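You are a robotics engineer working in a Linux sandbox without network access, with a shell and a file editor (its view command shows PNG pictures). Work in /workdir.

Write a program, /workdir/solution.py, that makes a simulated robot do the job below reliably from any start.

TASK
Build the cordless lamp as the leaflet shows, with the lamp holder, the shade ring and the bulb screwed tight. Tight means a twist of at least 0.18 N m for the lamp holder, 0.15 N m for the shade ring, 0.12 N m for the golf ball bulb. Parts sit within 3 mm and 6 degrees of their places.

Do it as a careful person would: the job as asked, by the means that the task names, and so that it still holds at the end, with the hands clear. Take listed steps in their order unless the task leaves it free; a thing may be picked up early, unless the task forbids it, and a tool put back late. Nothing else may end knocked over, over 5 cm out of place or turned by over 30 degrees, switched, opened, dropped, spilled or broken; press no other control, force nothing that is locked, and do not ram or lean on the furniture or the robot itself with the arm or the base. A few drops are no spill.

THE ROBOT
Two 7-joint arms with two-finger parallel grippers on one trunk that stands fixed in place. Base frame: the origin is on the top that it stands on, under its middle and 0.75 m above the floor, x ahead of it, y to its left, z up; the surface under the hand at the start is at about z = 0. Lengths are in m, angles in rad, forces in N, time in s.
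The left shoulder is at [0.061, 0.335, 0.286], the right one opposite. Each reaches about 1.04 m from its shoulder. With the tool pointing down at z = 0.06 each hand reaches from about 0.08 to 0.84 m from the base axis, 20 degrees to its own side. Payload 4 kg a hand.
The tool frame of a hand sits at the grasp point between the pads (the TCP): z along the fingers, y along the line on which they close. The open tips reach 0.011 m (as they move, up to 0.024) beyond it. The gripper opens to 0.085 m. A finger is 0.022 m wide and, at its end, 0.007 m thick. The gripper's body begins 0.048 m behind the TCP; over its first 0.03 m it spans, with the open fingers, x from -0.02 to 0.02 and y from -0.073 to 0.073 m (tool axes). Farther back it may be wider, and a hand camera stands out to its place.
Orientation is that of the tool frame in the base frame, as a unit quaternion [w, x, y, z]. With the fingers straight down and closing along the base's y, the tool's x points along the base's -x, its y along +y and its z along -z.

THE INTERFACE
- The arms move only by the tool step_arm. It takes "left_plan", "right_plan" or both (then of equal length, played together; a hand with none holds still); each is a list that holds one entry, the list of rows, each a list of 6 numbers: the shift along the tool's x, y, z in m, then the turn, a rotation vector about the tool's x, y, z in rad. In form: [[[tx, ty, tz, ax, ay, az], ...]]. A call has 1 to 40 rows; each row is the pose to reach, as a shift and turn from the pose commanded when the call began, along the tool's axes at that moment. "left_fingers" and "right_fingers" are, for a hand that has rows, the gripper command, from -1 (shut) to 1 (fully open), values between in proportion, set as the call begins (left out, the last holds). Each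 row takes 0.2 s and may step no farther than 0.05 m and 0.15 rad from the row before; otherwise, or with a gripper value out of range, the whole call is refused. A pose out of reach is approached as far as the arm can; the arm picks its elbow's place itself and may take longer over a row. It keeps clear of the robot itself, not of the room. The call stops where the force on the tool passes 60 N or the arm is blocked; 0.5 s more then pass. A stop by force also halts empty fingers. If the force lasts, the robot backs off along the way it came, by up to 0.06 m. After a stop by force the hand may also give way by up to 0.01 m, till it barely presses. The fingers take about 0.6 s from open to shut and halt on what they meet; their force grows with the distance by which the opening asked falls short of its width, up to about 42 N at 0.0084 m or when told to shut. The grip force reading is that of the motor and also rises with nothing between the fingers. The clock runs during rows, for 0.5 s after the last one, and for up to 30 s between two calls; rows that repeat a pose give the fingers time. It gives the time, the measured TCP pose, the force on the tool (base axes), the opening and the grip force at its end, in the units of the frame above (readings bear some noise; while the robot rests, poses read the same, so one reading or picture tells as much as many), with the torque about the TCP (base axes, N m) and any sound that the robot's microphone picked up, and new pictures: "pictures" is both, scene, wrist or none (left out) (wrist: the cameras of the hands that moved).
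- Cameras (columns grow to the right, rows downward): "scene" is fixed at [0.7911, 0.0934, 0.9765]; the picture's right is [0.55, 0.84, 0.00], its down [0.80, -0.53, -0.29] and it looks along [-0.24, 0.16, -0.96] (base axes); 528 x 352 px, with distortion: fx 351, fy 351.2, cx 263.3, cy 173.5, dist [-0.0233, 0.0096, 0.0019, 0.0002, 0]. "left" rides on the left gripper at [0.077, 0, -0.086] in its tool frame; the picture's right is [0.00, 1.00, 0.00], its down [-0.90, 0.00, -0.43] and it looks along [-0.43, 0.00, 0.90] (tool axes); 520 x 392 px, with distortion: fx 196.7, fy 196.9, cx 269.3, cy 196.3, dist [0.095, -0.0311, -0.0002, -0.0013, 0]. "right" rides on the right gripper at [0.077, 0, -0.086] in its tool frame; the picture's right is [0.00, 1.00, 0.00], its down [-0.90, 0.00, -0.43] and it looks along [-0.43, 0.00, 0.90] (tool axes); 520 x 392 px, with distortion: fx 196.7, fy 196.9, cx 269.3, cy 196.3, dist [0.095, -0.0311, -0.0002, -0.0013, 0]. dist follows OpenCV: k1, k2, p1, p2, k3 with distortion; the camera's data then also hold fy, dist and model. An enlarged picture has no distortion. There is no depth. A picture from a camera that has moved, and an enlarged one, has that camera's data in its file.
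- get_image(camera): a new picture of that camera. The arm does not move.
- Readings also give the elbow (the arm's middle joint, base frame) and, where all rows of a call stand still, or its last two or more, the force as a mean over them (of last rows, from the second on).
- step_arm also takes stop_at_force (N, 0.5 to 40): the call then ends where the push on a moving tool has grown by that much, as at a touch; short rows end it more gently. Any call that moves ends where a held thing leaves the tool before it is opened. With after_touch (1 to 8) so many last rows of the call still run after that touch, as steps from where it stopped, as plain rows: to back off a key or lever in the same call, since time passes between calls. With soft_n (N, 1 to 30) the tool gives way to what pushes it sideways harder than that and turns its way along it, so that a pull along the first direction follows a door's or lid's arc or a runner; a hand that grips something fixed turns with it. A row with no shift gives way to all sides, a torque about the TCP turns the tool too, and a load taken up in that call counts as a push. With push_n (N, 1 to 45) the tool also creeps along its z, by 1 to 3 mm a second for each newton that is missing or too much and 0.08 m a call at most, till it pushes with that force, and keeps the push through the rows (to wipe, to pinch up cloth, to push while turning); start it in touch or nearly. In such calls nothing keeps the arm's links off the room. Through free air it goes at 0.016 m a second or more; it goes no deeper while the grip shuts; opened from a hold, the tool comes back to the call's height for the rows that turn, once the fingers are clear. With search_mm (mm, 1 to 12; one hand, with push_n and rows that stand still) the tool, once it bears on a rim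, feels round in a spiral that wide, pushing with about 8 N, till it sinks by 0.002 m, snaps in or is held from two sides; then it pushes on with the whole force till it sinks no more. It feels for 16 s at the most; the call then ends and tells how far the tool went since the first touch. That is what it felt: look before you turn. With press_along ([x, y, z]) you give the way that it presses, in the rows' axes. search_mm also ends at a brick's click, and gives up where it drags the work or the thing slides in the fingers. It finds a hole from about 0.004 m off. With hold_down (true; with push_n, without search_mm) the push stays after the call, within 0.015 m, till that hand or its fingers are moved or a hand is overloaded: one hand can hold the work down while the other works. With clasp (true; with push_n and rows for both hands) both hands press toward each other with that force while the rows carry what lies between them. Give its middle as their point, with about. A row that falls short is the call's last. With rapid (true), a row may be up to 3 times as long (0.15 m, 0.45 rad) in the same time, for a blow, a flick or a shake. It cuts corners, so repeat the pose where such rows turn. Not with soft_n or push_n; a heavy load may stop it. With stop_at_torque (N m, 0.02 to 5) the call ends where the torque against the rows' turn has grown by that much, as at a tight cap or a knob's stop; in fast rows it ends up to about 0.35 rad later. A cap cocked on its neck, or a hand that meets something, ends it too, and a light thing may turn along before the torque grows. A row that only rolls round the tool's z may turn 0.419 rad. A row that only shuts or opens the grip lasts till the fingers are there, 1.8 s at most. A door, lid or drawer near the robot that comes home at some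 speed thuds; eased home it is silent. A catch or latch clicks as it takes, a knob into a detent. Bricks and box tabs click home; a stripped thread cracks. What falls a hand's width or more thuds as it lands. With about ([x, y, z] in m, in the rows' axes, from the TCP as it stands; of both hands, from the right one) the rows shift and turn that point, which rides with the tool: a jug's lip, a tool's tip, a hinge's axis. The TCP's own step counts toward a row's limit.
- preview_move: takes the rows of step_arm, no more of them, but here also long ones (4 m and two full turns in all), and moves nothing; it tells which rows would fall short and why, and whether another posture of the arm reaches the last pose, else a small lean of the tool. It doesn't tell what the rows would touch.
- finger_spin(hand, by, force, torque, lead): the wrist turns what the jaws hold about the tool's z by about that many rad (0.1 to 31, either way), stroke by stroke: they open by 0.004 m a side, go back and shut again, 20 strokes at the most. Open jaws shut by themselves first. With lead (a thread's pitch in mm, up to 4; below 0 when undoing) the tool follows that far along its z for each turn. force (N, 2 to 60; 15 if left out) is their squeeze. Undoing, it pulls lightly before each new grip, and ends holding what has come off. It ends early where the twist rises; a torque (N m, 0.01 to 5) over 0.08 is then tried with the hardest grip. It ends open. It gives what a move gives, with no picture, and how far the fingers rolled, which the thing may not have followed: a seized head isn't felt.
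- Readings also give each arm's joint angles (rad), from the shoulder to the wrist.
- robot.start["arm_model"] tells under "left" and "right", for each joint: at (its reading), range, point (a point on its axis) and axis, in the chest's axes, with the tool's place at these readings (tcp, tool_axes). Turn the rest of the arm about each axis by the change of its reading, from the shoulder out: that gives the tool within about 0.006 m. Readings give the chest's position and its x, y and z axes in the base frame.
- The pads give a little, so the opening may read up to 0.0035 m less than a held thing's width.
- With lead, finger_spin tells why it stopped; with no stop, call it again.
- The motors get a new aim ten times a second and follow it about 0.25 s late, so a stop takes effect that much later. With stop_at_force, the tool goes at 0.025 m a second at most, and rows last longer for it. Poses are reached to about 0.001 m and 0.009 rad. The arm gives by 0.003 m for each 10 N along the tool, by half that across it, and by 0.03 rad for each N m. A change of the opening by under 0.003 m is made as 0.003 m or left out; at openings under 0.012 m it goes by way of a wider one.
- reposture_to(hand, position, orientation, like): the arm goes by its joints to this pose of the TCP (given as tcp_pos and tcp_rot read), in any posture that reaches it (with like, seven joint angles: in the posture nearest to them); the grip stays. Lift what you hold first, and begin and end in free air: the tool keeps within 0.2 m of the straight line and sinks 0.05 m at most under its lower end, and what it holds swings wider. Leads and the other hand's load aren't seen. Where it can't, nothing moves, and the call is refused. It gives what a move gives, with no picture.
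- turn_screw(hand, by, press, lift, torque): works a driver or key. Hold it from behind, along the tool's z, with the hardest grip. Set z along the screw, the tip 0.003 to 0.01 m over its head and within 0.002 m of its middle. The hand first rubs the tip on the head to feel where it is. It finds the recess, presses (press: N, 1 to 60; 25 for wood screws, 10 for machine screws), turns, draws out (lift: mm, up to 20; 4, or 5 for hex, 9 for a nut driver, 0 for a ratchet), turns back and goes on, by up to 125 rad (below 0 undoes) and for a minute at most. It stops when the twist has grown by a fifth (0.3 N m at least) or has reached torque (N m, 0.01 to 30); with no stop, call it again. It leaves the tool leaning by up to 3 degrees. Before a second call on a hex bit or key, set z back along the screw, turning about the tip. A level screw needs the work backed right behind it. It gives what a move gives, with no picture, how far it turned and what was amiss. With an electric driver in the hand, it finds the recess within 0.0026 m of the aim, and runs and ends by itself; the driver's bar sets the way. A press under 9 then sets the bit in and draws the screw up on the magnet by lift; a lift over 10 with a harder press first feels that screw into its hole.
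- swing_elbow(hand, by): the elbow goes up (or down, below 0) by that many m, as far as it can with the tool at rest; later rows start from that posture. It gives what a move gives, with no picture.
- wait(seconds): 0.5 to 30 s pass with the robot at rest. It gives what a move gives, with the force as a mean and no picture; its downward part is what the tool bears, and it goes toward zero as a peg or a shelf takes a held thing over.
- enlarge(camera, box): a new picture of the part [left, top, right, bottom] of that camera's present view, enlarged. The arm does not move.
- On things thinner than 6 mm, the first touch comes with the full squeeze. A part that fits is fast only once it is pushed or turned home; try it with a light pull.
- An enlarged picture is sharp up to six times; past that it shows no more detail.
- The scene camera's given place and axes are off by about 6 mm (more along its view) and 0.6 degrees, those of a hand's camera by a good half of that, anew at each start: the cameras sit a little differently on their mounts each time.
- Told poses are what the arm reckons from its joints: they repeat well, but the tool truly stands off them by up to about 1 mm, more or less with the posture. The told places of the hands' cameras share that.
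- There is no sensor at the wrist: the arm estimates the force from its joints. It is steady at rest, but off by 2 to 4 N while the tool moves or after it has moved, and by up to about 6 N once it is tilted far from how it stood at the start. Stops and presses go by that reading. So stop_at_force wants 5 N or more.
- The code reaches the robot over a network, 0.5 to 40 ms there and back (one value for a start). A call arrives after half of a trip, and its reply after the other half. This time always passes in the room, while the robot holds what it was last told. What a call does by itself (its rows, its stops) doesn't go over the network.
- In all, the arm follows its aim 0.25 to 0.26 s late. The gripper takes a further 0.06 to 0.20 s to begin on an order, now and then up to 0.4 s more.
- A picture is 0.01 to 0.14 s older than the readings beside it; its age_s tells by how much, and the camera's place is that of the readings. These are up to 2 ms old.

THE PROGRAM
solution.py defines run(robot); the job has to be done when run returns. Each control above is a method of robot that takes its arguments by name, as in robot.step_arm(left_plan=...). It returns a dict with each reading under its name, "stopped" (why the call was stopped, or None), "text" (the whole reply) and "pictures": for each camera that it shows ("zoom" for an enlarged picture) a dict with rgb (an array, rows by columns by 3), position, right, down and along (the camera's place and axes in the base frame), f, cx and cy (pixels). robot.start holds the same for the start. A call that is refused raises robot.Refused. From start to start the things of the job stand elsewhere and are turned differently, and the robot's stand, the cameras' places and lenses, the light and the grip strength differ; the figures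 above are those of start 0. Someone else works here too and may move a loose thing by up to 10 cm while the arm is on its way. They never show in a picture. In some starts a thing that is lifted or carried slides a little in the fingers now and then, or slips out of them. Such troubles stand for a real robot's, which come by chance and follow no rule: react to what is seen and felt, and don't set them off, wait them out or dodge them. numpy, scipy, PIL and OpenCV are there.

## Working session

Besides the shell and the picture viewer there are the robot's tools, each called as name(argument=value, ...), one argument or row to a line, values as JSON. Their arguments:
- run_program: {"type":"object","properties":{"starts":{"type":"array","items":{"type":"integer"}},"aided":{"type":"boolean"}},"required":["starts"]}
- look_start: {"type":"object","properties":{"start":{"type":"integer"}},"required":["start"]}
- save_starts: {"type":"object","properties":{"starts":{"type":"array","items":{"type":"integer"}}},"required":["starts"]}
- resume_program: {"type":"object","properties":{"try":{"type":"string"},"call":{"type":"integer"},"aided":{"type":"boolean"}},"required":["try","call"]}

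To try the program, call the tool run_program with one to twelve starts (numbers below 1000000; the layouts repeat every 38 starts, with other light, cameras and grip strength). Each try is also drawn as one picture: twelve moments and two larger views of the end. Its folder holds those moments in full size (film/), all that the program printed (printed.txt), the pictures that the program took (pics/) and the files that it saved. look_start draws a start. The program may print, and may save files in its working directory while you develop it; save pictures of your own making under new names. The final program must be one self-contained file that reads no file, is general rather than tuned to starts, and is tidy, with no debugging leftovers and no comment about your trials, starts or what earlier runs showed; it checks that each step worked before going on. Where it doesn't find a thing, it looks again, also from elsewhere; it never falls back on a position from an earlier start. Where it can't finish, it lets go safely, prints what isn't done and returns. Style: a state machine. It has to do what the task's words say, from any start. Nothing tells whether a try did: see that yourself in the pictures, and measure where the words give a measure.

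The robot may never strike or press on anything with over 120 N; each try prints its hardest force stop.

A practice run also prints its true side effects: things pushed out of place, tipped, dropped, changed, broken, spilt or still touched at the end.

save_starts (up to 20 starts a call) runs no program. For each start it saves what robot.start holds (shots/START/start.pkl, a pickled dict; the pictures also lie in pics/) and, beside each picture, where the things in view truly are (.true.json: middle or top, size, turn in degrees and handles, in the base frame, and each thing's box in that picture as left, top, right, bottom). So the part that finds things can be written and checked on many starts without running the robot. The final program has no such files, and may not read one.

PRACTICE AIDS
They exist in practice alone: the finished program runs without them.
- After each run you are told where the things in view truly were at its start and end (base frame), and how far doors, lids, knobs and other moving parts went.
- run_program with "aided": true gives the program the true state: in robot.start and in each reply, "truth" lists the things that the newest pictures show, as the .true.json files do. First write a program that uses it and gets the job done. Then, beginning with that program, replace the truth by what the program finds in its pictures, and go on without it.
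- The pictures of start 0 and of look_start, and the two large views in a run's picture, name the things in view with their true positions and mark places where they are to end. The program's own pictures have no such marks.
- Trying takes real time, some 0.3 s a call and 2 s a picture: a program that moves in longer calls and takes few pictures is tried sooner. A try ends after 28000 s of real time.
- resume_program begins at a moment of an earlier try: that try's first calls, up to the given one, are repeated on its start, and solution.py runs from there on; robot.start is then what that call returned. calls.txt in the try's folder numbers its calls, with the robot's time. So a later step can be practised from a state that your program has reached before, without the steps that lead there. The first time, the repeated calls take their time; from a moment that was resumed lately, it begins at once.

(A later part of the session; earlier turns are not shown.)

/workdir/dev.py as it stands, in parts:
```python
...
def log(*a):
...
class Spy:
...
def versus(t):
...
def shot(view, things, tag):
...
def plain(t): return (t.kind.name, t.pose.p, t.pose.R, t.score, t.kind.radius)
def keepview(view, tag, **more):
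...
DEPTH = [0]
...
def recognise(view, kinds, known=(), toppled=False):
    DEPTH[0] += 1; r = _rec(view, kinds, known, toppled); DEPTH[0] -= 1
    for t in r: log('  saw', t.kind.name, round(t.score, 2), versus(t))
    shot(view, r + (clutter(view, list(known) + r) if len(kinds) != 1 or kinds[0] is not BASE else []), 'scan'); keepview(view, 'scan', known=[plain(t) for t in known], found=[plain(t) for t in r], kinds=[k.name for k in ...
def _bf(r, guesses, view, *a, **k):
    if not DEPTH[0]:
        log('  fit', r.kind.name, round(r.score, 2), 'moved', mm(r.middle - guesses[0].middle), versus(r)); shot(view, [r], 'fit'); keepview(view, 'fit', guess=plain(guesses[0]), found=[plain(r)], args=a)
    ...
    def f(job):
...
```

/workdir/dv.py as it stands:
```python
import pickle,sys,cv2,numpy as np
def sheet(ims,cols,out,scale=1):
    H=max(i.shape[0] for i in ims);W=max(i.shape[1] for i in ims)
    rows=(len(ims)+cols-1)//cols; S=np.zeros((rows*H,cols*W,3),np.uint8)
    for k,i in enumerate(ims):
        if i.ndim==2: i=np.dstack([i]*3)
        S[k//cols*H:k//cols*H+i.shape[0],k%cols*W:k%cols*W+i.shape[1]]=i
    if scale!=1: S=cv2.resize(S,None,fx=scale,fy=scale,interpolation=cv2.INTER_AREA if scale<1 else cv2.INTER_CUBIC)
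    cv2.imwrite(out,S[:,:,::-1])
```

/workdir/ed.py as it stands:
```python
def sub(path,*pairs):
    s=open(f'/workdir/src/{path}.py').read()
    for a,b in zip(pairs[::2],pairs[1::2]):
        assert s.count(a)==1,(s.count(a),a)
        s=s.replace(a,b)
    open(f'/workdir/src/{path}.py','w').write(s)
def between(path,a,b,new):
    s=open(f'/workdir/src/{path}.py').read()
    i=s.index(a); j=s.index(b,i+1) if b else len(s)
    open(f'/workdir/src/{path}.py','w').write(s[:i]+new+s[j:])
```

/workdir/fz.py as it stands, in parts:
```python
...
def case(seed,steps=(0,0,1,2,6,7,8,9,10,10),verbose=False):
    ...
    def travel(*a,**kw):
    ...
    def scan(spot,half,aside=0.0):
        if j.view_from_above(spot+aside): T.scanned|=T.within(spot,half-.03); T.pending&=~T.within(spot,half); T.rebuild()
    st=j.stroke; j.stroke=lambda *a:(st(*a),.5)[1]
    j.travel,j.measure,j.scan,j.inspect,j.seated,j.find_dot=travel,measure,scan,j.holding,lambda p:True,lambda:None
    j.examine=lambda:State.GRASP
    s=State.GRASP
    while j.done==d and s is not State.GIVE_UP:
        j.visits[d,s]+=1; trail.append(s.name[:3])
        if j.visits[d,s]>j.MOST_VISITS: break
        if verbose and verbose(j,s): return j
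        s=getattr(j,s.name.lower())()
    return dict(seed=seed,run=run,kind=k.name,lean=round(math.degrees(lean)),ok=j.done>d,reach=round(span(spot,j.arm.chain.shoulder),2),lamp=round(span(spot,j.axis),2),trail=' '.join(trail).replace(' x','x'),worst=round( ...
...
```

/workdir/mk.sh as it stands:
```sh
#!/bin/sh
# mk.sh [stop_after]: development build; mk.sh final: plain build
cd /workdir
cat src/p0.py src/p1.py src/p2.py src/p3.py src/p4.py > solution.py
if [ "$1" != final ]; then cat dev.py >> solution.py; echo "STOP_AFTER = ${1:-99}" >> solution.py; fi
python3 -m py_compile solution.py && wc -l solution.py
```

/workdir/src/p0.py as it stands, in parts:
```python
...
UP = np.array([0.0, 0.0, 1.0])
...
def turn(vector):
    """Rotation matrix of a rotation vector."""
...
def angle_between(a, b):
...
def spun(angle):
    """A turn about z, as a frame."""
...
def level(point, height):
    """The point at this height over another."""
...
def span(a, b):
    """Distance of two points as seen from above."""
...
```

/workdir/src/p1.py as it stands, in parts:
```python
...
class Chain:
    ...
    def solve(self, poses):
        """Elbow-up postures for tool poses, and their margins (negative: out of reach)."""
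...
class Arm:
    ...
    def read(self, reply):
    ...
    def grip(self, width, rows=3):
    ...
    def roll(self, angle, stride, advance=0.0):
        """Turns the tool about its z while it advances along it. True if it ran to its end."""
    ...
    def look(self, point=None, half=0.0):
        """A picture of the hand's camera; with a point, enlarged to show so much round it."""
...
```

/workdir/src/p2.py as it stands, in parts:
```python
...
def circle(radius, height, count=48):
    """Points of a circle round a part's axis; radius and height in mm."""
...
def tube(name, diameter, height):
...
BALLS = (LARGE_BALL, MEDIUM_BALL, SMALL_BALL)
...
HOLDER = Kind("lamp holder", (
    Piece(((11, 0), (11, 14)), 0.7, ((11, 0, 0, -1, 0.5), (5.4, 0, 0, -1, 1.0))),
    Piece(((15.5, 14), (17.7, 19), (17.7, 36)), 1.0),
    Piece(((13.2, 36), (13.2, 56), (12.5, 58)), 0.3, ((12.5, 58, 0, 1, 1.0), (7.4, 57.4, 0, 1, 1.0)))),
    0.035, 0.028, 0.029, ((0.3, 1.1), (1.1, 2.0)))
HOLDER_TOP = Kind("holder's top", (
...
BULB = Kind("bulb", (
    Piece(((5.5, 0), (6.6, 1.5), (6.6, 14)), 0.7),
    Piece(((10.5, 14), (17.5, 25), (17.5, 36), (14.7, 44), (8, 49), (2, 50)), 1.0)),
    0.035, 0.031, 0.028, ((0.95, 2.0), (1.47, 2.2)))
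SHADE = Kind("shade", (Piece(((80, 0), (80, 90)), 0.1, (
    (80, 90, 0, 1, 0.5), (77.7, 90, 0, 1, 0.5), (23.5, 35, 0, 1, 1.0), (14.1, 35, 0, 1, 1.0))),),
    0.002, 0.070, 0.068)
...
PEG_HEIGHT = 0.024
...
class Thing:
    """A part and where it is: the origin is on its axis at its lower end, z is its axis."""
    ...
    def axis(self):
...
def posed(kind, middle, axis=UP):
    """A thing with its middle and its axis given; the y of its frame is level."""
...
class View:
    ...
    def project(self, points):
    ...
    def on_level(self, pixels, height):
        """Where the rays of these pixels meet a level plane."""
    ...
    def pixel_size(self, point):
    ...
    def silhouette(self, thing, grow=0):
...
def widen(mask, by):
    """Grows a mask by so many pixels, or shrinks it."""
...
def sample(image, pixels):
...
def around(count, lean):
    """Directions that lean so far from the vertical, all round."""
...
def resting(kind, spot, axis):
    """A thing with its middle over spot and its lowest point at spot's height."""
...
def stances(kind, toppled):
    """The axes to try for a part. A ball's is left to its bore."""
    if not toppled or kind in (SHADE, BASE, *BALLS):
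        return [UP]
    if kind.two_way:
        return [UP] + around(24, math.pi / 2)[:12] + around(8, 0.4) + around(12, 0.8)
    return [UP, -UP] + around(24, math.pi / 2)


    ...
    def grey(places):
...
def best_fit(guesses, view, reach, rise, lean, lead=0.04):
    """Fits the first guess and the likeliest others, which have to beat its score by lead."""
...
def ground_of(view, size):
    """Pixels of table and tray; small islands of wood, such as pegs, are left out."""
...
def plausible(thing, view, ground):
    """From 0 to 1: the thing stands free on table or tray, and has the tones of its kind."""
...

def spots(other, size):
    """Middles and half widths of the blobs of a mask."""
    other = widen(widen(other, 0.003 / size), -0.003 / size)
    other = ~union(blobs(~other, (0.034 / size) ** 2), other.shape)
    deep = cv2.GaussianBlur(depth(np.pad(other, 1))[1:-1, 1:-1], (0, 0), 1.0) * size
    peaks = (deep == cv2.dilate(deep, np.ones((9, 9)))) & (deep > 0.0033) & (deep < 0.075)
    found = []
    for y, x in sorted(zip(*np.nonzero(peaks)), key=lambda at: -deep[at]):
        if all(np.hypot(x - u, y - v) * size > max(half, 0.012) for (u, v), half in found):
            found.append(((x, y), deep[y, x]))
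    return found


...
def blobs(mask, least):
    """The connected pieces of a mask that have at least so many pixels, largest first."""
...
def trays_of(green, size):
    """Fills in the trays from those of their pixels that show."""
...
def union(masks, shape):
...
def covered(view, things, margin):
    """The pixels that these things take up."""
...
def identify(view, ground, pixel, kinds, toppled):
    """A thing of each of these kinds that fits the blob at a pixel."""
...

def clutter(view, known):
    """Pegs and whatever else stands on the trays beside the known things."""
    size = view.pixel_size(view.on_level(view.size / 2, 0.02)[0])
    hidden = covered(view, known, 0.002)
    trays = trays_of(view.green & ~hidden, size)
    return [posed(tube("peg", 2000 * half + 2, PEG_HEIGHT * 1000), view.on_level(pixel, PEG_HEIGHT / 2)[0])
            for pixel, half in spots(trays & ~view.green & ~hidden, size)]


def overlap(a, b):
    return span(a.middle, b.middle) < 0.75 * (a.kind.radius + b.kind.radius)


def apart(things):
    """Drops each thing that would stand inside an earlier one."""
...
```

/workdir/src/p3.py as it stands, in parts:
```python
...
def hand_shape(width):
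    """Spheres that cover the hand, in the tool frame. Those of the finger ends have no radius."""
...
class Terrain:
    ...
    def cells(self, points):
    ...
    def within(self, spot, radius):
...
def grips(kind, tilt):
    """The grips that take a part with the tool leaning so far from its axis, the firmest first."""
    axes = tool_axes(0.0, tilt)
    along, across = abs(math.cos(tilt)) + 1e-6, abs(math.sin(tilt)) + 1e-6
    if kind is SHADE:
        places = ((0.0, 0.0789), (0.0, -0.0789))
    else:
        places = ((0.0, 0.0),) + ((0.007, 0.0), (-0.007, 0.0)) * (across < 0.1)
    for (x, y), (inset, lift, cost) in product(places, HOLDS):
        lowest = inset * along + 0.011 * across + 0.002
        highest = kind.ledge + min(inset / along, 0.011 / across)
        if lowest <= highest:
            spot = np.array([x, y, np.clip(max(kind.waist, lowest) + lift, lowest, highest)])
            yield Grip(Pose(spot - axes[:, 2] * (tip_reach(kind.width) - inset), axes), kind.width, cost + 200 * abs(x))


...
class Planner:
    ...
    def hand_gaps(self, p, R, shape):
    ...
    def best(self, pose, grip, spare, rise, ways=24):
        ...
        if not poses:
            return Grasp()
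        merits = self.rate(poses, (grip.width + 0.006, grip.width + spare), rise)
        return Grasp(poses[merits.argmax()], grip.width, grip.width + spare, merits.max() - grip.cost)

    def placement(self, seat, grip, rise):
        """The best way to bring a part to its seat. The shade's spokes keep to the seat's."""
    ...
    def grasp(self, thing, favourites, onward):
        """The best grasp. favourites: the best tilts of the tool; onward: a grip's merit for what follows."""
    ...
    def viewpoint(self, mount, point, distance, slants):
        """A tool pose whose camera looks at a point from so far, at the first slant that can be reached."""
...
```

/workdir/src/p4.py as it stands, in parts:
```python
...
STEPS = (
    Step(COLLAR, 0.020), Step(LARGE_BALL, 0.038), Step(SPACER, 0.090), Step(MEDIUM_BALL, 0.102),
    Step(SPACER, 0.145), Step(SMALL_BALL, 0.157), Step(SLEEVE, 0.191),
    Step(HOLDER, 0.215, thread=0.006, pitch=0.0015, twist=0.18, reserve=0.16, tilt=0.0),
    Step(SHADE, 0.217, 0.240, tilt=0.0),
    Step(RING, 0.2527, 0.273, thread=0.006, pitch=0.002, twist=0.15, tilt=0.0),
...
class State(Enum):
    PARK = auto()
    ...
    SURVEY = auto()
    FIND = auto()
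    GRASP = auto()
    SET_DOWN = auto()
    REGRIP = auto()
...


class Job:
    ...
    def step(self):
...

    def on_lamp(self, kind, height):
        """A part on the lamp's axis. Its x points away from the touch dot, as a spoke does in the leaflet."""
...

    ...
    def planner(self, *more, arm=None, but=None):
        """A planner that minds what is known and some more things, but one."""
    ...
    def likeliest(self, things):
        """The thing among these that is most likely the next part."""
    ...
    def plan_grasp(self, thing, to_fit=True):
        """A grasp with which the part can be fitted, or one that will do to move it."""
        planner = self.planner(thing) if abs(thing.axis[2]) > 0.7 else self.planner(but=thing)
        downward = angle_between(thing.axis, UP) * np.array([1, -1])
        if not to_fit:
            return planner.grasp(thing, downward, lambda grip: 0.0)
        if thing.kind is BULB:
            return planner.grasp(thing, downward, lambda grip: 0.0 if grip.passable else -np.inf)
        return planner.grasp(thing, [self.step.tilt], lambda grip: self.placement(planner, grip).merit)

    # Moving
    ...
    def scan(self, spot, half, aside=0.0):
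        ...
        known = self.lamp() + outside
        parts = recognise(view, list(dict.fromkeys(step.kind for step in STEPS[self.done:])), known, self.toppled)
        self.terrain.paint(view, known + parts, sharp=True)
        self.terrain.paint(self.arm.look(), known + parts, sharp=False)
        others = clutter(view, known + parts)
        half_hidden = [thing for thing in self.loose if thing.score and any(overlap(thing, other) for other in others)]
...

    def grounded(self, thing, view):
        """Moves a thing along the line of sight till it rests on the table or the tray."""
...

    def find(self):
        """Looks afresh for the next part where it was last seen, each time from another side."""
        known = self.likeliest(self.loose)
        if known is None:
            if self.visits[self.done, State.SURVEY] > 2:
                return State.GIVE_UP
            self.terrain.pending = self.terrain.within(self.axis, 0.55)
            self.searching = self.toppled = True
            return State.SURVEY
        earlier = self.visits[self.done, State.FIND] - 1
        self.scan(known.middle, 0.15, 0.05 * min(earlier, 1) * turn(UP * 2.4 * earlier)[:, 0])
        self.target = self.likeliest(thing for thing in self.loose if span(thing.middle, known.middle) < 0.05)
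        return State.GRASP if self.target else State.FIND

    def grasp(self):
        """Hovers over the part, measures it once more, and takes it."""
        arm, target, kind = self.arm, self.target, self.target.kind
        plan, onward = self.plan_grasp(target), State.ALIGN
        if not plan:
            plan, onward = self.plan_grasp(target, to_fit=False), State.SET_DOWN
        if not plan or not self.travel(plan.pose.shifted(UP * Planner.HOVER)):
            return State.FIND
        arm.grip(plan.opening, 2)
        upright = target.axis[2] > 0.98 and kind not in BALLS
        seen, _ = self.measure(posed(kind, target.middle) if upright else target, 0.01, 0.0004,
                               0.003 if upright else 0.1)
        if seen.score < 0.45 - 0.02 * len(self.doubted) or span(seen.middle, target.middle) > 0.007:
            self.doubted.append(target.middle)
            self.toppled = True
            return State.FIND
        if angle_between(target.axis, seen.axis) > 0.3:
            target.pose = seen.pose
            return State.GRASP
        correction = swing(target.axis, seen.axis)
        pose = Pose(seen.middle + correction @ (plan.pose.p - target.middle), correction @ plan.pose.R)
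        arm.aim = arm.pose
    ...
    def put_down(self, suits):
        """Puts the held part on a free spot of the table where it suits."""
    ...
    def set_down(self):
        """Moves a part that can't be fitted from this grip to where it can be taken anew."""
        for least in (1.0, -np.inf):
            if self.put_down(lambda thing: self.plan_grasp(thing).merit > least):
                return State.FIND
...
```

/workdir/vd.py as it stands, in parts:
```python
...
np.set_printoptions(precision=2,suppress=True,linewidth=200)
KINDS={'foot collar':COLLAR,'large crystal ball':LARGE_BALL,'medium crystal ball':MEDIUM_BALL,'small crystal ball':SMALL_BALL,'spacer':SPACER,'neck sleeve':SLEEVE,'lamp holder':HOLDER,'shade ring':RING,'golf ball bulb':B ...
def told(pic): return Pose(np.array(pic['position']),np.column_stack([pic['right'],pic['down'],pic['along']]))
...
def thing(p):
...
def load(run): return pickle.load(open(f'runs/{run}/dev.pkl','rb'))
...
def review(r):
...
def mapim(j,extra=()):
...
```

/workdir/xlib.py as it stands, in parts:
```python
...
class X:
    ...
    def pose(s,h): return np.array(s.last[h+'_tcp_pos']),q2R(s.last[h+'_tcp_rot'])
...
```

View /workdir/v/a.png

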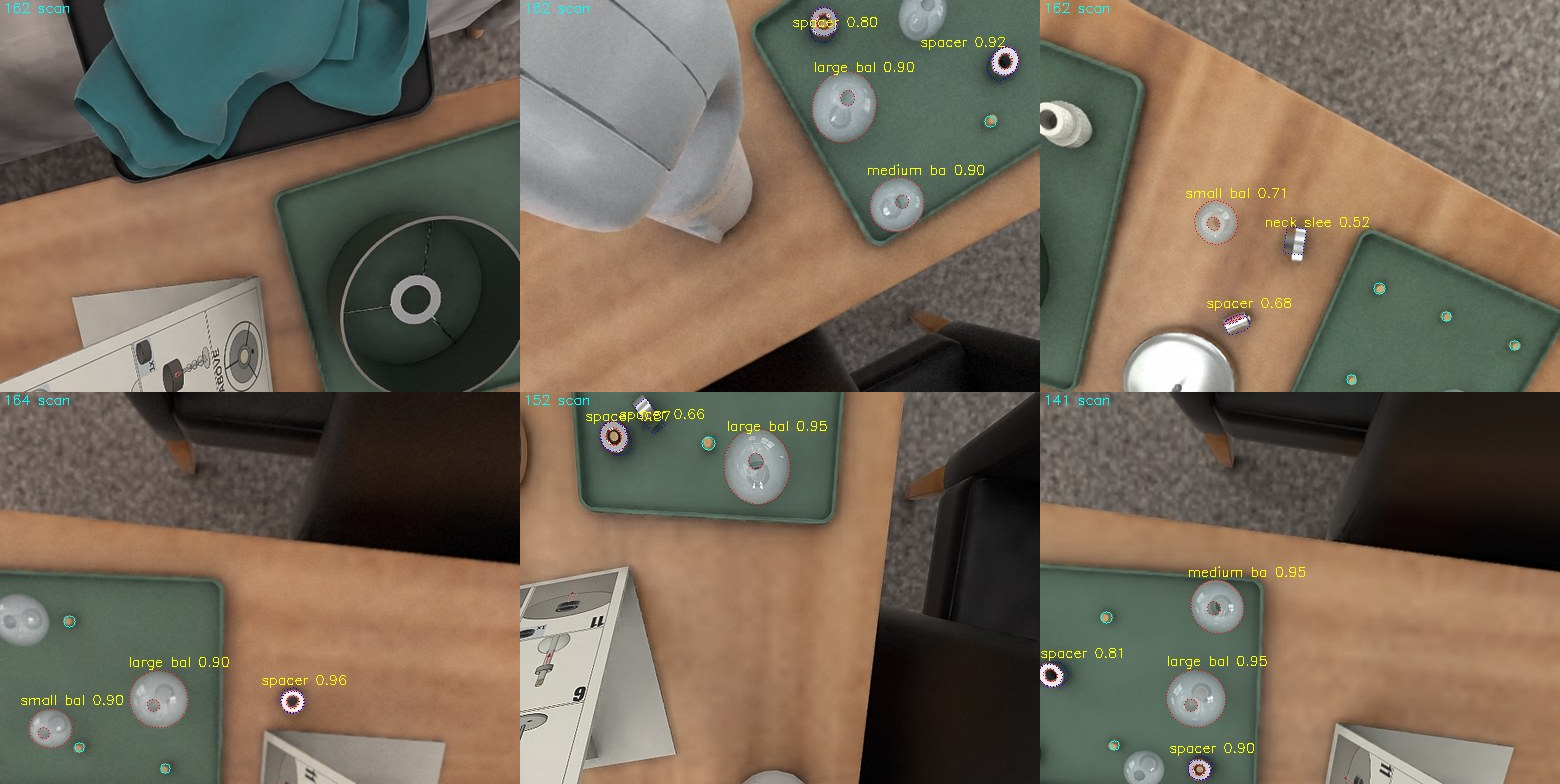

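```bash
cd /workdir && export OMP_NUM_THREADS=1 && cat > t52.py <<'E'
from fz import *
for seed in eval(sys.argv[1]):
    j=case(seed,verbose=lambda j,s:True); t=j.target; t0=time.time()
    a=j.plan_grasp(t); t1=time.time(); b=j.plan_grasp(t,False)
    print(seed,t.kind.name,t.middle,t.axis,'plan',a.merit,b.merit,round(t1-t0,1),'lamp',round(span(t.middle,j.axis),3),[(o.kind.name,round(span(o.middle,t.middle),3),round(o.kind.radius,3)) for o in j.loose if o is not t and span(o.middle,t.middle)<.12])
E
python3 t52.py "[0,7,15,11,29,32,22,35]"
```

```text
0 shade [ 0.54 -0.16  0.05] [0. 0. 1.] plan -inf -inf 2.6 lamp 0.251 []
7 shade [0.23 0.41 0.05] [0. 0. 1.] plan -inf -inf 2.8 lamp 0.221 []
15 shade [ 0.56 -0.08  0.05] [0. 0. 1.] plan -inf -inf 3.3 lamp 0.279 []
11 foot collar [ 0.31 -0.6   0.01] [ 0.  0. -1.] plan -inf -inf 0.2 lamp 0.196 [('medium ball', 0.097, 0.024), ('peg', 0.054, np.float64(0.006)), ('peg', 0.105, np.float64(0.005))]
29 foot collar [ 0.37 -0.54  0.01] [ 0.  0. -1.] plan -inf -inf 0.2 lamp 0.241 [('small ball', 0.1, 0.02), ('large ball', 0.05, 0.028), ('neck sleeve', 0.083, 0.009), ('spacer', 0.098, 0.012), ('peg', 0.031, np.float64(0.006)), ('peg', 0.111, np.float64(0.006)), ('peg', 0.087, np.float64(0.006))]
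32 foot collar [0.61 0.29 0.01] [ 0. -0. -1.] plan -inf -inf 0.2 lamp 0.093 [('small ball', 0.102, 0.02), ('peg', 0.114, np.float64(0.006))]
22 spacer [ 0.31 -0.33  0.01] [-1.   -0.07  0.  ] plan -inf -inf 1.6 lamp 0.071 []
35 spacer [ 0.32 -0.3   0.01] [0. 0. 1.] plan -inf -inf 1.6 lamp 0.074 []
```

```bash
cd /workdir && export OMP_NUM_THREADS=1 && cat > t53.py <<'E'
from fz import *
for seed in eval(sys.argv[1]):
    j=case(seed,verbose=lambda j,s:True); t=j.target; P=j.planner(t); T=j.terrain
    g=next(grips(t.kind,0.0)); poses=[t.pose@spun(i*math.pi/12)@g.pose for i in range(24)]
    p,R=np.array([x.p for x in poses]),np.array([x.R for x in poses]); shape=hand_shape(g.width+.006)
    print(seed,t.kind.name,'all',(P.hand_gaps(p,R,shape).min(1)*1000).round(1))
    P.tubes=[]; print('  terrain',(P.hand_gaps(p,R,shape).min(1)*1000).round(1),[round(float(d[T.cells(t.middle)]),3) for _,d in T.layers])
    print('  margin',j.arm.chain.solve(poses)[1])
E
python3 t53.py "[0,15,35]"
```

```text
0 shade all [ 2.   2.   2.   2.   2.  -4.5  2.   2.   2.   2.   2.   2.   2.   2.   2.   2.   2.   2.   2.   2.   2.   2.   2.   2. ]
  terrain [40.  29.4  3.9  3.1  5.  -4.5  5.5 23.3 39.5 40.  40.  40.  40.  40.  40.  40.  40.  40.  40.  40.  40.  40.  40.  40. ] [0.15, 0.19, 0.109, -0.116, 0.482]
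  margin [ 1.09  1.01  0.93  0.85  0.79  0.73  0.69  0.67  0.68  0.7   0.67  0.38  0.11 -0.02  0.24  0.48  0.72  0.95  1.    0.99  0.99  1.02  1.04  1.07]
15 shade all [  2.  -10.5 -28.6 -30.6 -29.  -36.3 -32.7 -18.6   0.6   2.    2.    2.    2.    2.    2.    2.    2.    2.    2.    2.    2.    2.    2.   -6.5]
  terrain [  2.3 -10.5 -28.6 -30.6 -29.  -36.3 -32.7 -18.6   0.6  19.7  40.   40.   40.   40.   40.   40.   40.   40.   40.   40.   40.   26.6  13.7  -6.5] [0.12, 0.151, 0.085, -0.093, 0.467]
  margin [ 0.94  1.03  1.08  1.07  0.99  0.93  0.88  0.85  0.84  0.86  0.81  0.52  0.24 -0.03  0.11  0.36  0.61  0.83  0.78  0.74  0.74  0.76  0.8   0.86]
35 spacer all [-10.   -5.4  -6.4 -11.9 -15.5 -23.5 -21.6 -23.9 -14.2 -10.3  -4.2   2.1   3.    0.5  -6.2 -11.9 -15.5 -23.5 -21.6 -23.9 -14.2 -10.3  -7.6 -10.9]
  terrain [4.8 4.8 4.8 4.8 4.8 4.8 4.8 4.8 4.8 4.8 4.8 4.8 4.8 4.8 4.8 4.8 4.8 4.8 4.8 4.8 4.8 4.8 4.8 4.8] [0.111, 0.144, 0.06, 0.06, 0.644]
  margin [0.08 0.08 0.08 0.08 0.08 0.08 0.08 0.08 0.08 0.08 0.08 0.08 0.01 0.07 0.08 0.08 0.08 0.08 0.08 0.08 0.08 0.08 0.08 0.08]
```

```bash
cd /workdir && export OMP_NUM_THREADS=1 && python3 - <<'E'
from ed import *
sub('p3','(grip.width + 0.006, grip.width + spare), rise)','(grip.width + max(0.006, spare / 3), grip.width + spare), rise)',
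'lowest = inset * along + 0.011 * across + 0.002','lowest = inset * math.cos(tilt) + 0.011 * across + 0.002')
s=open('fz.py').read()
s=s.replace("if j.visits[d,s]>j.MOST_VISITS: break","if j.visits[d,s]>j.MOST_VISITS or trail[-4:]==['GRA','FIN']*2: break")
open('fz.py','w').write(s)
E
python3 - <<'E'
from fz import *
j=case(35,verbose=lambda j,s:True); t=j.target; g=next(grips(t.kind,0.0)); c=j.arm.chain
print(c.limits.T); print(c.solve([t.pose@g.pose]), c.shoulder)
E
rm -f fz.log; timeout 540 python3 fz.py 0 260
```

```text
[[-3.05 -2.2  -3.05  0.25 -3.05 -2.04 -3.05]
 [ 3.05  2.2   3.05  2.53  3.05  2.04  3.05]]
(array([[ 0.1 ,  0.54, -0.  ,  2.45,  0.  ,  0.15, -0.1 ]]), array([0.08])) [ 0.06 -0.34  0.29]
119 023_start23 bulb 90 0.75 0.44 GRA FIN GRA FIN 0.25
29 026_start53 foot collar 180 0.37 0.24 GRA FIN GRA FIN 0.65
32 026_start51 foot collar 180 0.56 0.09 GRA FIN GRA FIN 0.5
65 022_start18 foot collar 180 0.39 0.2 GRA FIN GRA FIN 0.65
184 023_start20 foot collar 180 0.54 0.19 GRA SET 0.59
254 022_start7 neck sleeve 0 0.47 0.42 GRA FIN GRA FIN 0.65
42 022_start15 shade ring 90 0.77 0.43 GRA SET 0.15
56 023_start20 shade ring 90 0.27 0.24 GRA SET 0.17
80 026_start52 shade ring 90 0.45 0.27 GRA SET 0.67
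114 022_start17 shade ring 90 0.38 0.21 GRA SET 0.5
144 022_start7 shade ring 90 0.57 0.27 GRA SET 0.56
166 026_start53 shade ring 90 0.6 0.29 GRA SET 0.4
178 023_start28 shade ring 90 0.68 0.36 GRA SET 0.57
203 023_start11 shade ring 90 0.47 0.38 GRA SET 0.65
22 026_start45 spacer 90 0.25 0.07 GRA FIN GRA FIN 0.39
35 022_start15 spacer 0 0.26 0.07 GRA FIN GRA FIN 0.47
244 of 260 with failed travel 0 [22, 29, 32, 35, 42, 65, 56, 80, 119, 114, 144, 166, 184, 178, 203, 254]
```

```bash
cd /workdir && export OMP_NUM_THREADS=1 && grep "collar 180" fz.log | cut -c1-110; python3 - <<'E'
from ed import *
sub('p4','''        downward = angle_between(thing.axis, UP) * np.array([1, -1])
        if not to_fit:
            return planner.grasp(thing, downward, lambda grip: 0.0)
        if thing.kind is BULB:
            return planner.grasp(thing, downward, lambda grip: 0.0 if grip.passable else -np.inf)
        return planner.grasp(thing, [self.step.tilt], lambda grip: self.placement(planner, grip).merit)
''','''        lean = angle_between(thing.axis, UP)
        if thing.kind is BULB:
            return planner.grasp(thing, [lean, -lean], lambda grip: 0.0 if grip.passable or not to_fit else -np.inf)
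        if not to_fit:
            return planner.grasp(thing, [max(lean - 0.7, 0.0)], lambda grip: 0.0)
        return planner.grasp(thing, [self.step.tilt], lambda grip: self.placement(planner, grip).merit)
''','''or one that will do to move it."""''','''or one that will do to move and to right it."""''',
'''        for least in (1.0, -np.inf):
            if self.put_down(lambda thing: self.plan_grasp(thing).merit > least):''','''        for to_fit, least in ((True, 1.0), (True, -np.inf), (False, 1.0)):
            if self.put_down(lambda thing: self.plan_grasp(thing, to_fit).merit > least):''')
E
python3 t52.py "[119,254,65]"; rm fz.log; timeout 500 python3 fz.py l "[29,32,42,65,56,80,114,144,166,184,178,203]"; cut -c1-120 fz.log
```

```text
10 11 022_start16 foot collar 180 True 0.37 0.2 GRA SET FIN GRA ALI LOW CHE -0.0
30 29 026_start53 foot collar 180 False 0.37 0.24 GRA FIN GRA FIN 0.65
33 32 026_start51 foot collar 180 False 0.56 0.09 GRA FIN GRA FIN 0.5
129 65 022_start18 foot collar 180 False 0.39 0.2 GRA FIN GRA FIN 0.65
166 85 026_start41 foot collar 180 True 0.6 0.19 GRA SET FIN GRA ALI LOW CHE 0.14
192 102 023_start24 foot collar 180 True 0.53 0.19 GRA SET FIN GRA ALI LOW CHE -0.01
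376 173 026_start50 foot collar 180 True 0.27 0.24 GRA SET FIN GRA ALI LOW CHE 0.25
413 184 023_start20 foot collar 180 False 0.54 0.19 GRA SET 0.59
498 230 023_start29 foot collar 180 True 0.51 0.16 GRA SET FIN GRA ALI LOW CHE 0.1
503 233 022_start15 foot collar 180 True 0.45 0.17 GRA SET FIN GRA ALI LOW CHE 0.17
119 bulb [ 0.78 -0.12  0.02] [-0.01 -1.    0.  ] plan -inf -inf 0.6 lamp 0.442 [('peg', 0.086, np.float64(0.015))]
254 neck sleeve [ 0.31 -0.74  0.01] [0. 0. 1.] plan -inf -inf 3.3 lamp 0.422 [('peg', 0.109, np.float64(0.006))]
65 foot collar [ 0.4  -0.53  0.01] [ 0.  0. -1.] plan -inf -inf 0.2 lamp 0.198 [('small ball', 0.041, 0.02), ('peg', 0.083, np.float64(0.006))]
3 29 026_start53 foot collar 180 False 0.37 0.24 GRA FIN GRA FIN 0.65
3 32 026_start51 foot collar 180 False 0.56 0.09 GRA FIN GRA FIN 0.5
5 42 022_start15 shade ring 90 True 0.77 0.43 GRA SET FIN GRA ALI LOW SCR CHE 0.13
6 65 022_start18 foot collar 180 False 0.39 0.2 GRA FIN GRA FIN 0.65
7 56 023_start20 shade ring 90 True 0.27 0.24 GRA SET FIN GRA ALI LOW SCR CHE 0.05
9 80 026_start52 shade ring 90 True 0.45 0.27 GRA SET FIN GRA ALI LOW SCR CHE 0.18
10 114 022_start17 shade ring 90 True 0.38 0.21 GRA SET FIN GRA ALI LOW SCR CHE -0.08
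11 144 022_start7 shade ring 90 True 0.57 0.27 GRA SET FIN GRA ALI LOW SCR CHE 0.46
12 166 026_start53 shade ring 90 True 0.6 0.29 GRA SET FIN GRA ALI LOW SCR CHE 0.4
20 184 023_start20 foot collar 180 True 0.54 0.19 GRA SET FIN GRA SET FIN GRA ALI LOW CHE 0.27
```

```bash
cd /workdir && export OMP_NUM_THREADS=1 && python3 - <<'E'
from fz import *
ims=[]
for seed in (119,254):
    j=case(seed,verbose=lambda j,s:True); t=j.target; T=j.terrain
    print([round(float(d[T.cells(t.middle)]),3) for _,d in T.layers])
    j.loose+= [Thing(tube('peg',d,24),t.pose) for d in (50,54,58)]
    m=mapim(j); ims.append(cv2.resize(m,(760,int(760*m.shape[0]/m.shape[1]))))
h=max(i.shape[0] for i in ims)
cv2.imwrite('v/a.png',np.hstack([np.pad(i,((0,h-i.shape[0]),(0,0),(0,0))) for i in ims])[...,::-1])
E
```

```text
[0.104, 0.119, 0.023, 0.023, 0.345]
[0.019, 0.121, 0.049, 0.049, 0.324]
```

View /workdir/v/a.png

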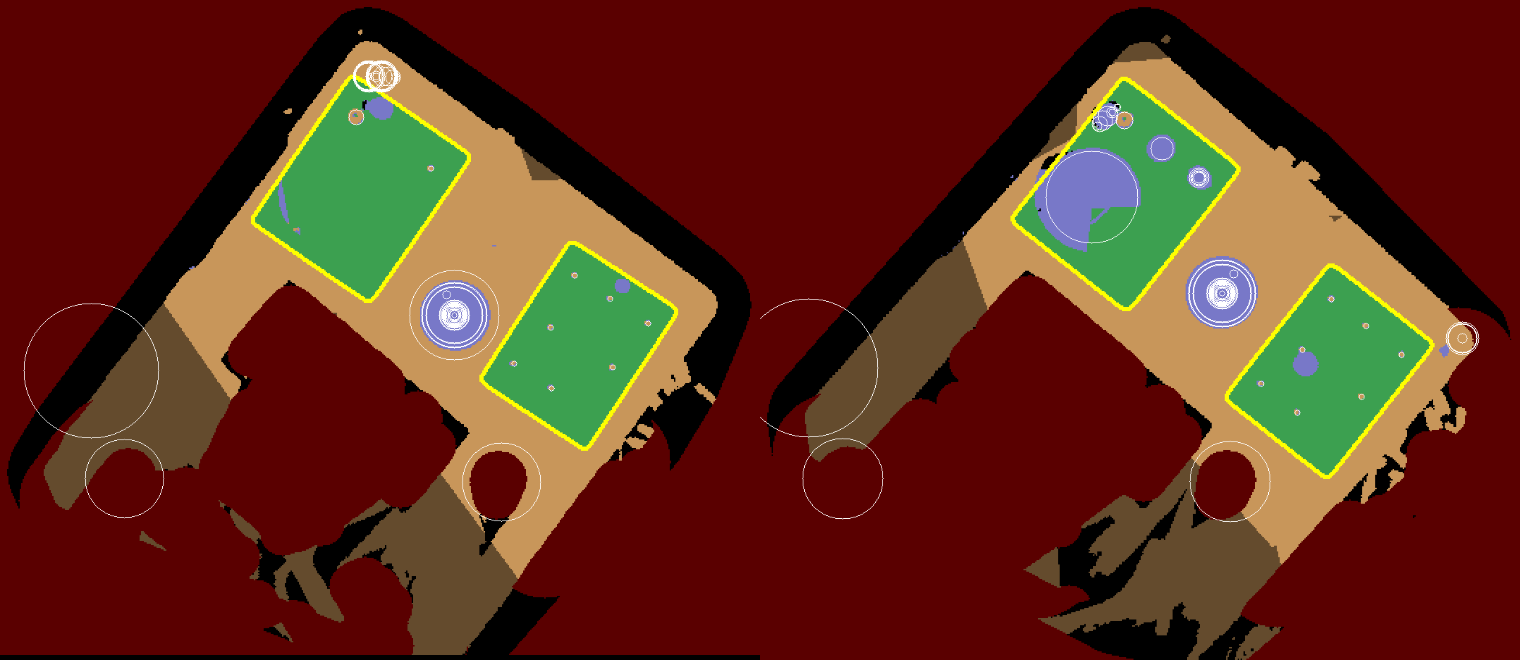

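```bash
cd /workdir && export OMP_NUM_THREADS=1 && cat > t54.py <<'E'
from vd import *
from multiprocessing import Pool
cv2.setNumThreads(1)
def job(a):
    run,r=a; c=np.array(r['thing']['centre']); v=review(r); k=KINDS[r['thing']['name']]
    t=best_fit([resting(k,level(c,0.003)+[.004,-.003,0],a) for a in stances(k,True)],v,.014,.002,.03)
    size=v.pixel_size(c); g=ground_of(v,size); inside=v.silhouette(t); halo=widen(inside,.006/size)&~widen(inside,.002/size); inside=widen(inside,-.002/size)
    table=np.median((v.light/np.where(v.green,.67,1.0))[g]) if g.any() else np.nan
    return run,k.name,r['thing']['tilt'],r['pose'][1],t.score,plausible(t,v,g),g[halo].mean(),v.grey[inside].mean(),v.wood[inside].mean(),*(np.percentile(v.light[inside],[10,50])/table)
A=[(run[14:],r) for run in sorted(glob.glob('runs/030_*')) for r in load(run[5:])['rec'] if r['tag']=='close' and r['thing']['centre'][2]>0 and r['pose'][1]]
R=Pool(2).map(job,A); last=None
from itertools import groupby
for key,g in groupby(sorted(R,key=lambda r:(r[1],r[0])),key=lambda r:r[:3]):
    g=np.array([r[4:] for r in g]); print(*key,'score',g[:,0],'plaus',g[:,1],'min',g[:,2:].min(0),'max',g[:,2:].max(0))
E
time python3 t54.py
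```

```text
12 foot collar 90 score [0.75 0.73 0.61 0.75] plaus [0.92 1.   0.98 1.  ] min [1.   0.32 0.25 0.7  0.79] max [1.   0.71 0.63 0.78 1.11]
5 foot collar 180 score [0.93 0.87 0.93 0.86] plaus [0.79 1.   0.7  1.  ] min [0.99 0.84 0.13 0.64 1.1 ] max [1.   0.85 0.14 0.69 1.62]
7 foot collar 90 score [0.7  0.73 0.73 0.72] plaus [1. 1. 1. 1.] min [1.   0.44 0.23 0.69 0.82] max [1.   0.68 0.49 0.72 0.95]
94 foot collar 90 score [0.82 0.81] plaus [1. 1.] min [1.   0.64 0.29 0.7  1.  ] max [1.   0.65 0.3  0.73 1.15]
21 lamp holder 90 score [0.74 0.76 0.76] plaus [0.79 1.   1.  ] min [1.   0.99 0.   0.99 1.52] max [1.   1.   0.   1.2  1.69]
5 lamp holder 90 score [0.71 0.69 0.7  0.64] plaus [0.93 0.84 0.26 0.71] min [1.   0.97 0.   1.15 1.5 ] max [1.   0.99 0.   1.33 1.69]
7 lamp holder 90 score [0.59 0.6  0.71 0.63] plaus [0.44 0.74 0.83 0.8 ] min [1.   0.98 0.   1.19 1.58] max [1.   0.99 0.   1.28 1.7 ]
94 lamp holder 103 score [0.49 0.41 0.4 ] plaus [0.96 0.97 0.89] min [0.96 0.92 0.04 1.13 1.57] max [1.   0.95 0.06 1.17 1.62]
12 neck sleeve 90 score [0.68 0.63 0.6  0.65] plaus [1. 1. 1. 1.] min [1.   0.8  0.12 0.56 1.11] max [1.   0.82 0.15 0.77 1.4 ]
7 neck sleeve 90 score [0.68 0.73 0.75] plaus [1. 1. 1.] min [1.   0.77 0.09 0.44 1.  ] max [1.   0.84 0.16 0.75 1.18]
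94 neck sleeve 90 score [0.59 0.87 0.75 0.83] plaus [1. 1. 1. 1.] min [0.83 0.86 0.   0.45 0.98] max [0.86 0.91 0.   0.64 1.08]
5 shade ring 90 score [0.69 0.73 0.65 0.71] plaus [1. 1. 1. 1.] min [1.   0.99 0.   0.23 0.34] max [1.   0.99 0.   0.31 0.45]
7 shade ring 90 score [0.62 0.63 0.62] plaus [1. 1. 1.] min [0.91 0.94 0.   0.17 0.29] max [1.   0.97 0.   0.24 0.35]
94 shade ring 90 score [0.75] plaus [1.] min [1.   0.99 0.   0.2  0.35] max [1.   0.99 0.   0.2  0.35]
12 spacer 180 score [0.82] plaus [1.] min [0.93 0.66 0.   0.35 1.03] max [0.93 0.66 0.   0.35 1.03]
21 spacer 90 score [0.74 0.75 0.7 ] plaus [1. 1. 1.] min [1.   0.7  0.   0.44 0.92] max [1.   0.84 0.   0.52 0.99]
5 spacer 180 score [0.87 0.81 0.85] plaus [1. 1. 1.] min [1.   0.59 0.3  0.5  1.05] max [1.   0.61 0.32 0.53 1.32]
real	0m18.796s
user	0m34.615s
sys	0m0.857s
```

```bash
cd /workdir && export OMP_NUM_THREADS=1 && python3 - <<'E'
from ed import *
sub('p2','((0.3, 1.1), (1.1, 2.0)))','((0.3, 1.2), (1.1, 2.0)))')
E
cat > t55.py <<'E'
from vd import *
from multiprocessing import Pool
cv2.setNumThreads(1)
K=list(dict.fromkeys(s.kind for s in STEPS if s.kind is not SHADE))
def job(a):
    run,r=a; c=np.array(r['thing']['centre']); v=review(r); k=KINDS[r['thing']['name']]; t0=time.process_time()
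    F=identify(v,ground_of(v,v.pixel_size(c)),v.project(c+[.004,-.003,-.004]),K,True)
    me=max([t.score for t in F if t.kind is k]+[0]); o=max([(t.score,t.kind.name[-6:]) for t in F if t.kind is not k]+[(0,'')])
    e=[(np.linalg.norm(t.middle-c)*1000,math.degrees(angle_between(t.axis,UP))) for t in F if t.kind is k] or [(0,0)]
    return run,k.name,r['thing']['tilt'],'%s%.2f(%.0fmm %.0f)>%.2f%s'%('' if me>max(o[0],.55) else '!!',me,*e[0],*o),time.process_time()-t0
A=[(run[14:],r) for run in sorted(glob.glob('runs/030_*')) for r in load(run[5:])['rec'] if r['tag']=='close' and r['thing']['centre'][2]>0 and r['pose'][1]]
R=Pool(2).map(job,A); print(np.mean([r[-1] for r in R]))
from itertools import groupby
for key,g in groupby(sorted(R,key=lambda r:(r[1],r[0])),key=lambda r:r[:3]): print(*key,' | '.join(r[3] for r in g))
E
time python3 t55.py
```

```text
3.296964177037037
12 foot collar 90 0.69(2mm 90)>0.00 | 0.73(2mm 90)>0.00 | 0.59(3mm 91)>0.01e ring | 0.75(2mm 91)>0.40spacer
5 foot collar 180 0.73(2mm 180)>0.14bulb | 0.87(1mm 180)>0.51l ball | 0.64(2mm 180)>0.18bulb | 0.86(1mm 180)>0.44l ball
7 foot collar 90 0.70(2mm 90)>0.00 | 0.73(2mm 90)>0.00 | 0.73(2mm 90)>0.00 | 0.72(2mm 90)>0.00
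94 foot collar 90 0.82(1mm 90)>0.45l ball | 0.81(1mm 91)>0.50sleeve
21 lamp holder 90 0.74(1mm 91)>0.44bulb | 0.75(1mm 91)>0.00sleeve | 0.76(1mm 91)>0.00sleeve
5 lamp holder 90 0.71(1mm 91)>0.48collar | 0.69(1mm 91)>0.40bulb | !!0.00(0mm 0)>0.17collar | 0.66(2mm 95)>0.02spacer
7 lamp holder 90 !!0.40(1mm 88)>0.00 | 0.60(3mm 96)>0.00spacer | !!0.00(0mm 0)>0.43collar | 0.63(1mm 92)>0.48collar
94 lamp holder 103 !!0.49(5mm 93)>0.00sleeve | !!0.47(4mm 94)>0.66collar | !!0.00(0mm 0)>0.65collar
12 neck sleeve 90 0.68(2mm 89)>0.08spacer | 0.63(2mm 90)>0.23spacer | !!0.59(3mm 89)>0.61spacer | 0.65(2mm 90)>0.07spacer
7 neck sleeve 90 0.68(2mm 82)>0.47spacer | 0.73(2mm 90)>0.54spacer | 0.66(2mm 81)>0.45spacer
94 neck sleeve 90 !!0.58(2mm 91)>0.65spacer | 0.87(1mm 89)>0.61collar | 0.75(1mm 90)>0.44spacer | 0.83(1mm 89)>0.60collar
5 shade ring 90 0.86(1mm 90)>0.00 | 0.91(1mm 90)>0.00 | 0.81(1mm 90)>0.44sleeve | 0.89(1mm 90)>0.00
7 shade ring 90 0.77(1mm 90)>0.00 | 0.79(1mm 90)>0.40sleeve | 0.77(0mm 90)>0.40sleeve
94 shade ring 90 0.94(2mm 90)>0.49sleeve
12 spacer 180 0.81(2mm 1)>0.49collar
21 spacer 90 0.74(1mm 90)>0.47collar | 0.75(1mm 89)>0.46collar | 0.70(2mm 88)>0.00
5 spacer 180 0.87(2mm 1)>0.44collar | 0.81(2mm 0)>0.48collar | 0.85(2mm 1)>0.45collar
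real	1m36.197s
user	2m57.534s
sys	0m3.108s
```

```bash
cd /workdir && export OMP_NUM_THREADS=1 && python3 - <<'E'
from ed import *
sub('p2','''    return [UP, -UP] + around(24, math.pi / 2)
''','''    return [UP, -UP] + around(24, math.pi / 2) + around(24, 1.8) * (kind is HOLDER)
''')
between('p2','def clutter(','def overlap(','''def clutter(view, known, toppled):
    """Pegs and whatever else is on the trays beside the known things; after a fall, also on the table."""
    size = view.pixel_size(view.on_level(view.size / 2, 0.02)[0])
    other = ~(view.green | covered(view, known, 0.002))
    room = trays_of(view.green & ~covered(view, known, 0.002), size)
    if toppled:
        strange = other & ~ground_of(view, size)
        room |= strange & ~union(blobs(strange, (0.06 / size) ** 2), room.shape)
    return [posed(tube("peg", 2000 * half + 2, PEG_HEIGHT * 1000), view.on_level(pixel, PEG_HEIGHT / 2)[0])
            for pixel, half in spots(room & other, size)]


''')
sub('p2','''    other = ~(view.green | covered(view, known, 0.002))
    room = trays_of(view.green & ~covered(view, known, 0.002), size)
    if toppled:
        strange = other & ~ground_of(view, size)
        room |= strange & ~union(blobs(strange, (0.06 / size) ** 2), room.shape)
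''','''    shown = ~covered(view, known, 0.002)
    other = trays_of(view.green & shown, size) & shown & ~view.green
    if toppled:
        strange = shown & ~ground_of(view, size)
        other |= strange & ~union(blobs(strange, (0.06 / size) ** 2), other.shape)
''','spots(room & other, size)','spots(other, size)')
sub('p4','others = clutter(view, known + parts)','others = clutter(view, known + parts, self.toppled)',
'''    FIND = auto()
''','''    FIND = auto()
    EXAMINE = auto()
''')
between('p4','    def find(self):','    def grasp(self):','''    def find(self):
        """Looks afresh for the next part where it was last seen, each time from another side."""
        known = self.likeliest(self.loose)
        if known is None:
            return State.EXAMINE
        earlier = self.visits[self.done, State.FIND] - 1
        self.scan(known.middle, 0.15, 0.05 * min(earlier, 1) * turn(UP * 2.4 * earlier)[:, 0])
        self.target = self.likeliest(thing for thing in self.loose if span(thing.middle, known.middle) < 0.05)
        if self.target is None:
            return State.FIND
        return State.GRASP if self.target.axis[2] > 0.5 or known.kind in (BULB, *BALLS) else State.EXAMINE

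    def examine(self):
        """From afar a fallen part is easily mistaken: looks closely at each thing, the doubtful ones first."""
        slants = np.roll((0.55, -0.55, 0.4, -0.4, 0.2), 1 - self.visits[self.done, State.EXAMINE])
        self.toppled = True
        for thing in sorted(self.loose, key=lambda each: (each is not self.target, each.kind.radius < 0.008, each.score)):
            if thing.kind is SHADE or not self.travel(
                    self.planner().viewpoint(self.arm.mount, thing.middle, 0.25, slants)):
                continue
            view = self.arm.look(thing.middle, 0.05)
            ground = ground_of(view, view.pixel_size(thing.middle))
            seen = max(identify(view, ground, view.project(thing.middle), self.kinds_left(), True),
                       key=lambda each: each.score, default=None)
            if seen and seen.kind is self.step.kind and seen.score > 0.55:
                self.target = self.grounded(seen, view)
                self.loose = apart([self.target] + [other for other in self.loose if other is not thing])
                return State.GRASP
        if self.visits[self.done, State.SURVEY] > 3:
            return State.GIVE_UP
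        self.terrain.pending = self.terrain.within(self.axis, 0.55)
        self.searching = True
        return State.SURVEY

''')
sub('p4','''list(dict.fromkeys(step.kind for step in STEPS[self.done:])), known''','''self.kinds_left(), known''',
'''    def on_lamp(self, kind, height):''','''    def kinds_left(self):
        return list(dict.fromkeys(step.kind for step in STEPS[self.done:]))

    def on_lamp(self, kind, height):''')
s=open('dev.py').read()
s=s.replace("clutter(view, list(known) + r)","clutter(view, list(known) + r, toppled)")
s=s.replace("def _bf(","""_ident = identify
def identify(view, *a):
    top = not DEPTH[0]; DEPTH[0] += 1; r = _ident(view, *a); DEPTH[0] -= 1
    if top:
        b = sorted(r, key=lambda t: -t.score); log('  EXAM', [(t.kind.name, round(t.score, 2)) for t in b[:3]], b and versus(b[0])); shot(view, b[:1], 'exam'); keepview(view, 'exam', pixel=a[1], kinds=[k.name for k in a[2]], found=[plain(t) for t in b])
    return r
def _bf(""")
open('dev.py','w').write(s)
E
./mk.sh; cat > t56.py <<'E'
from vd import *
from multiprocessing import Pool
cv2.setNumThreads(1)
def job(r):
    v=review(r); known=[thing(p) for p in r['known']+r['found']]
    a=clutter(v,known,False); b=clutter(v,known,True); new=[t for t in b if not any(span(t.middle,o.middle)<.004 for o in a)]
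    im=v.rgb.copy()
    for t in new: cv2.circle(im,tuple(v.project(t.middle).round().astype(int).tolist()),int(t.kind.radius/v.pixel_size(t.middle))+2,(0,255,255),2)
    return len(new),im
A=[r for run in sorted(glob.glob('runs/030_*'))+sorted(glob.glob('runs/026_*')) for r in load(run[5:])['rec'] if r['tag']=='scan' and r['kinds']!=['lamp base']]
R=Pool(2).map(job,A); print(len(R),np.bincount([r[0] for r in R]))
import random; random.seed(1); S=random.sample([r[1] for r in R if r[0]],20); sheet(S,5,'v/a.png',0.6)
E
time python3 t56.py
```

```text
1943 solution.py
292 [169  77  35   7   1   2   0   0   1]
real	0m23.541s
user	0m44.142s
sys	0m0.891s
```

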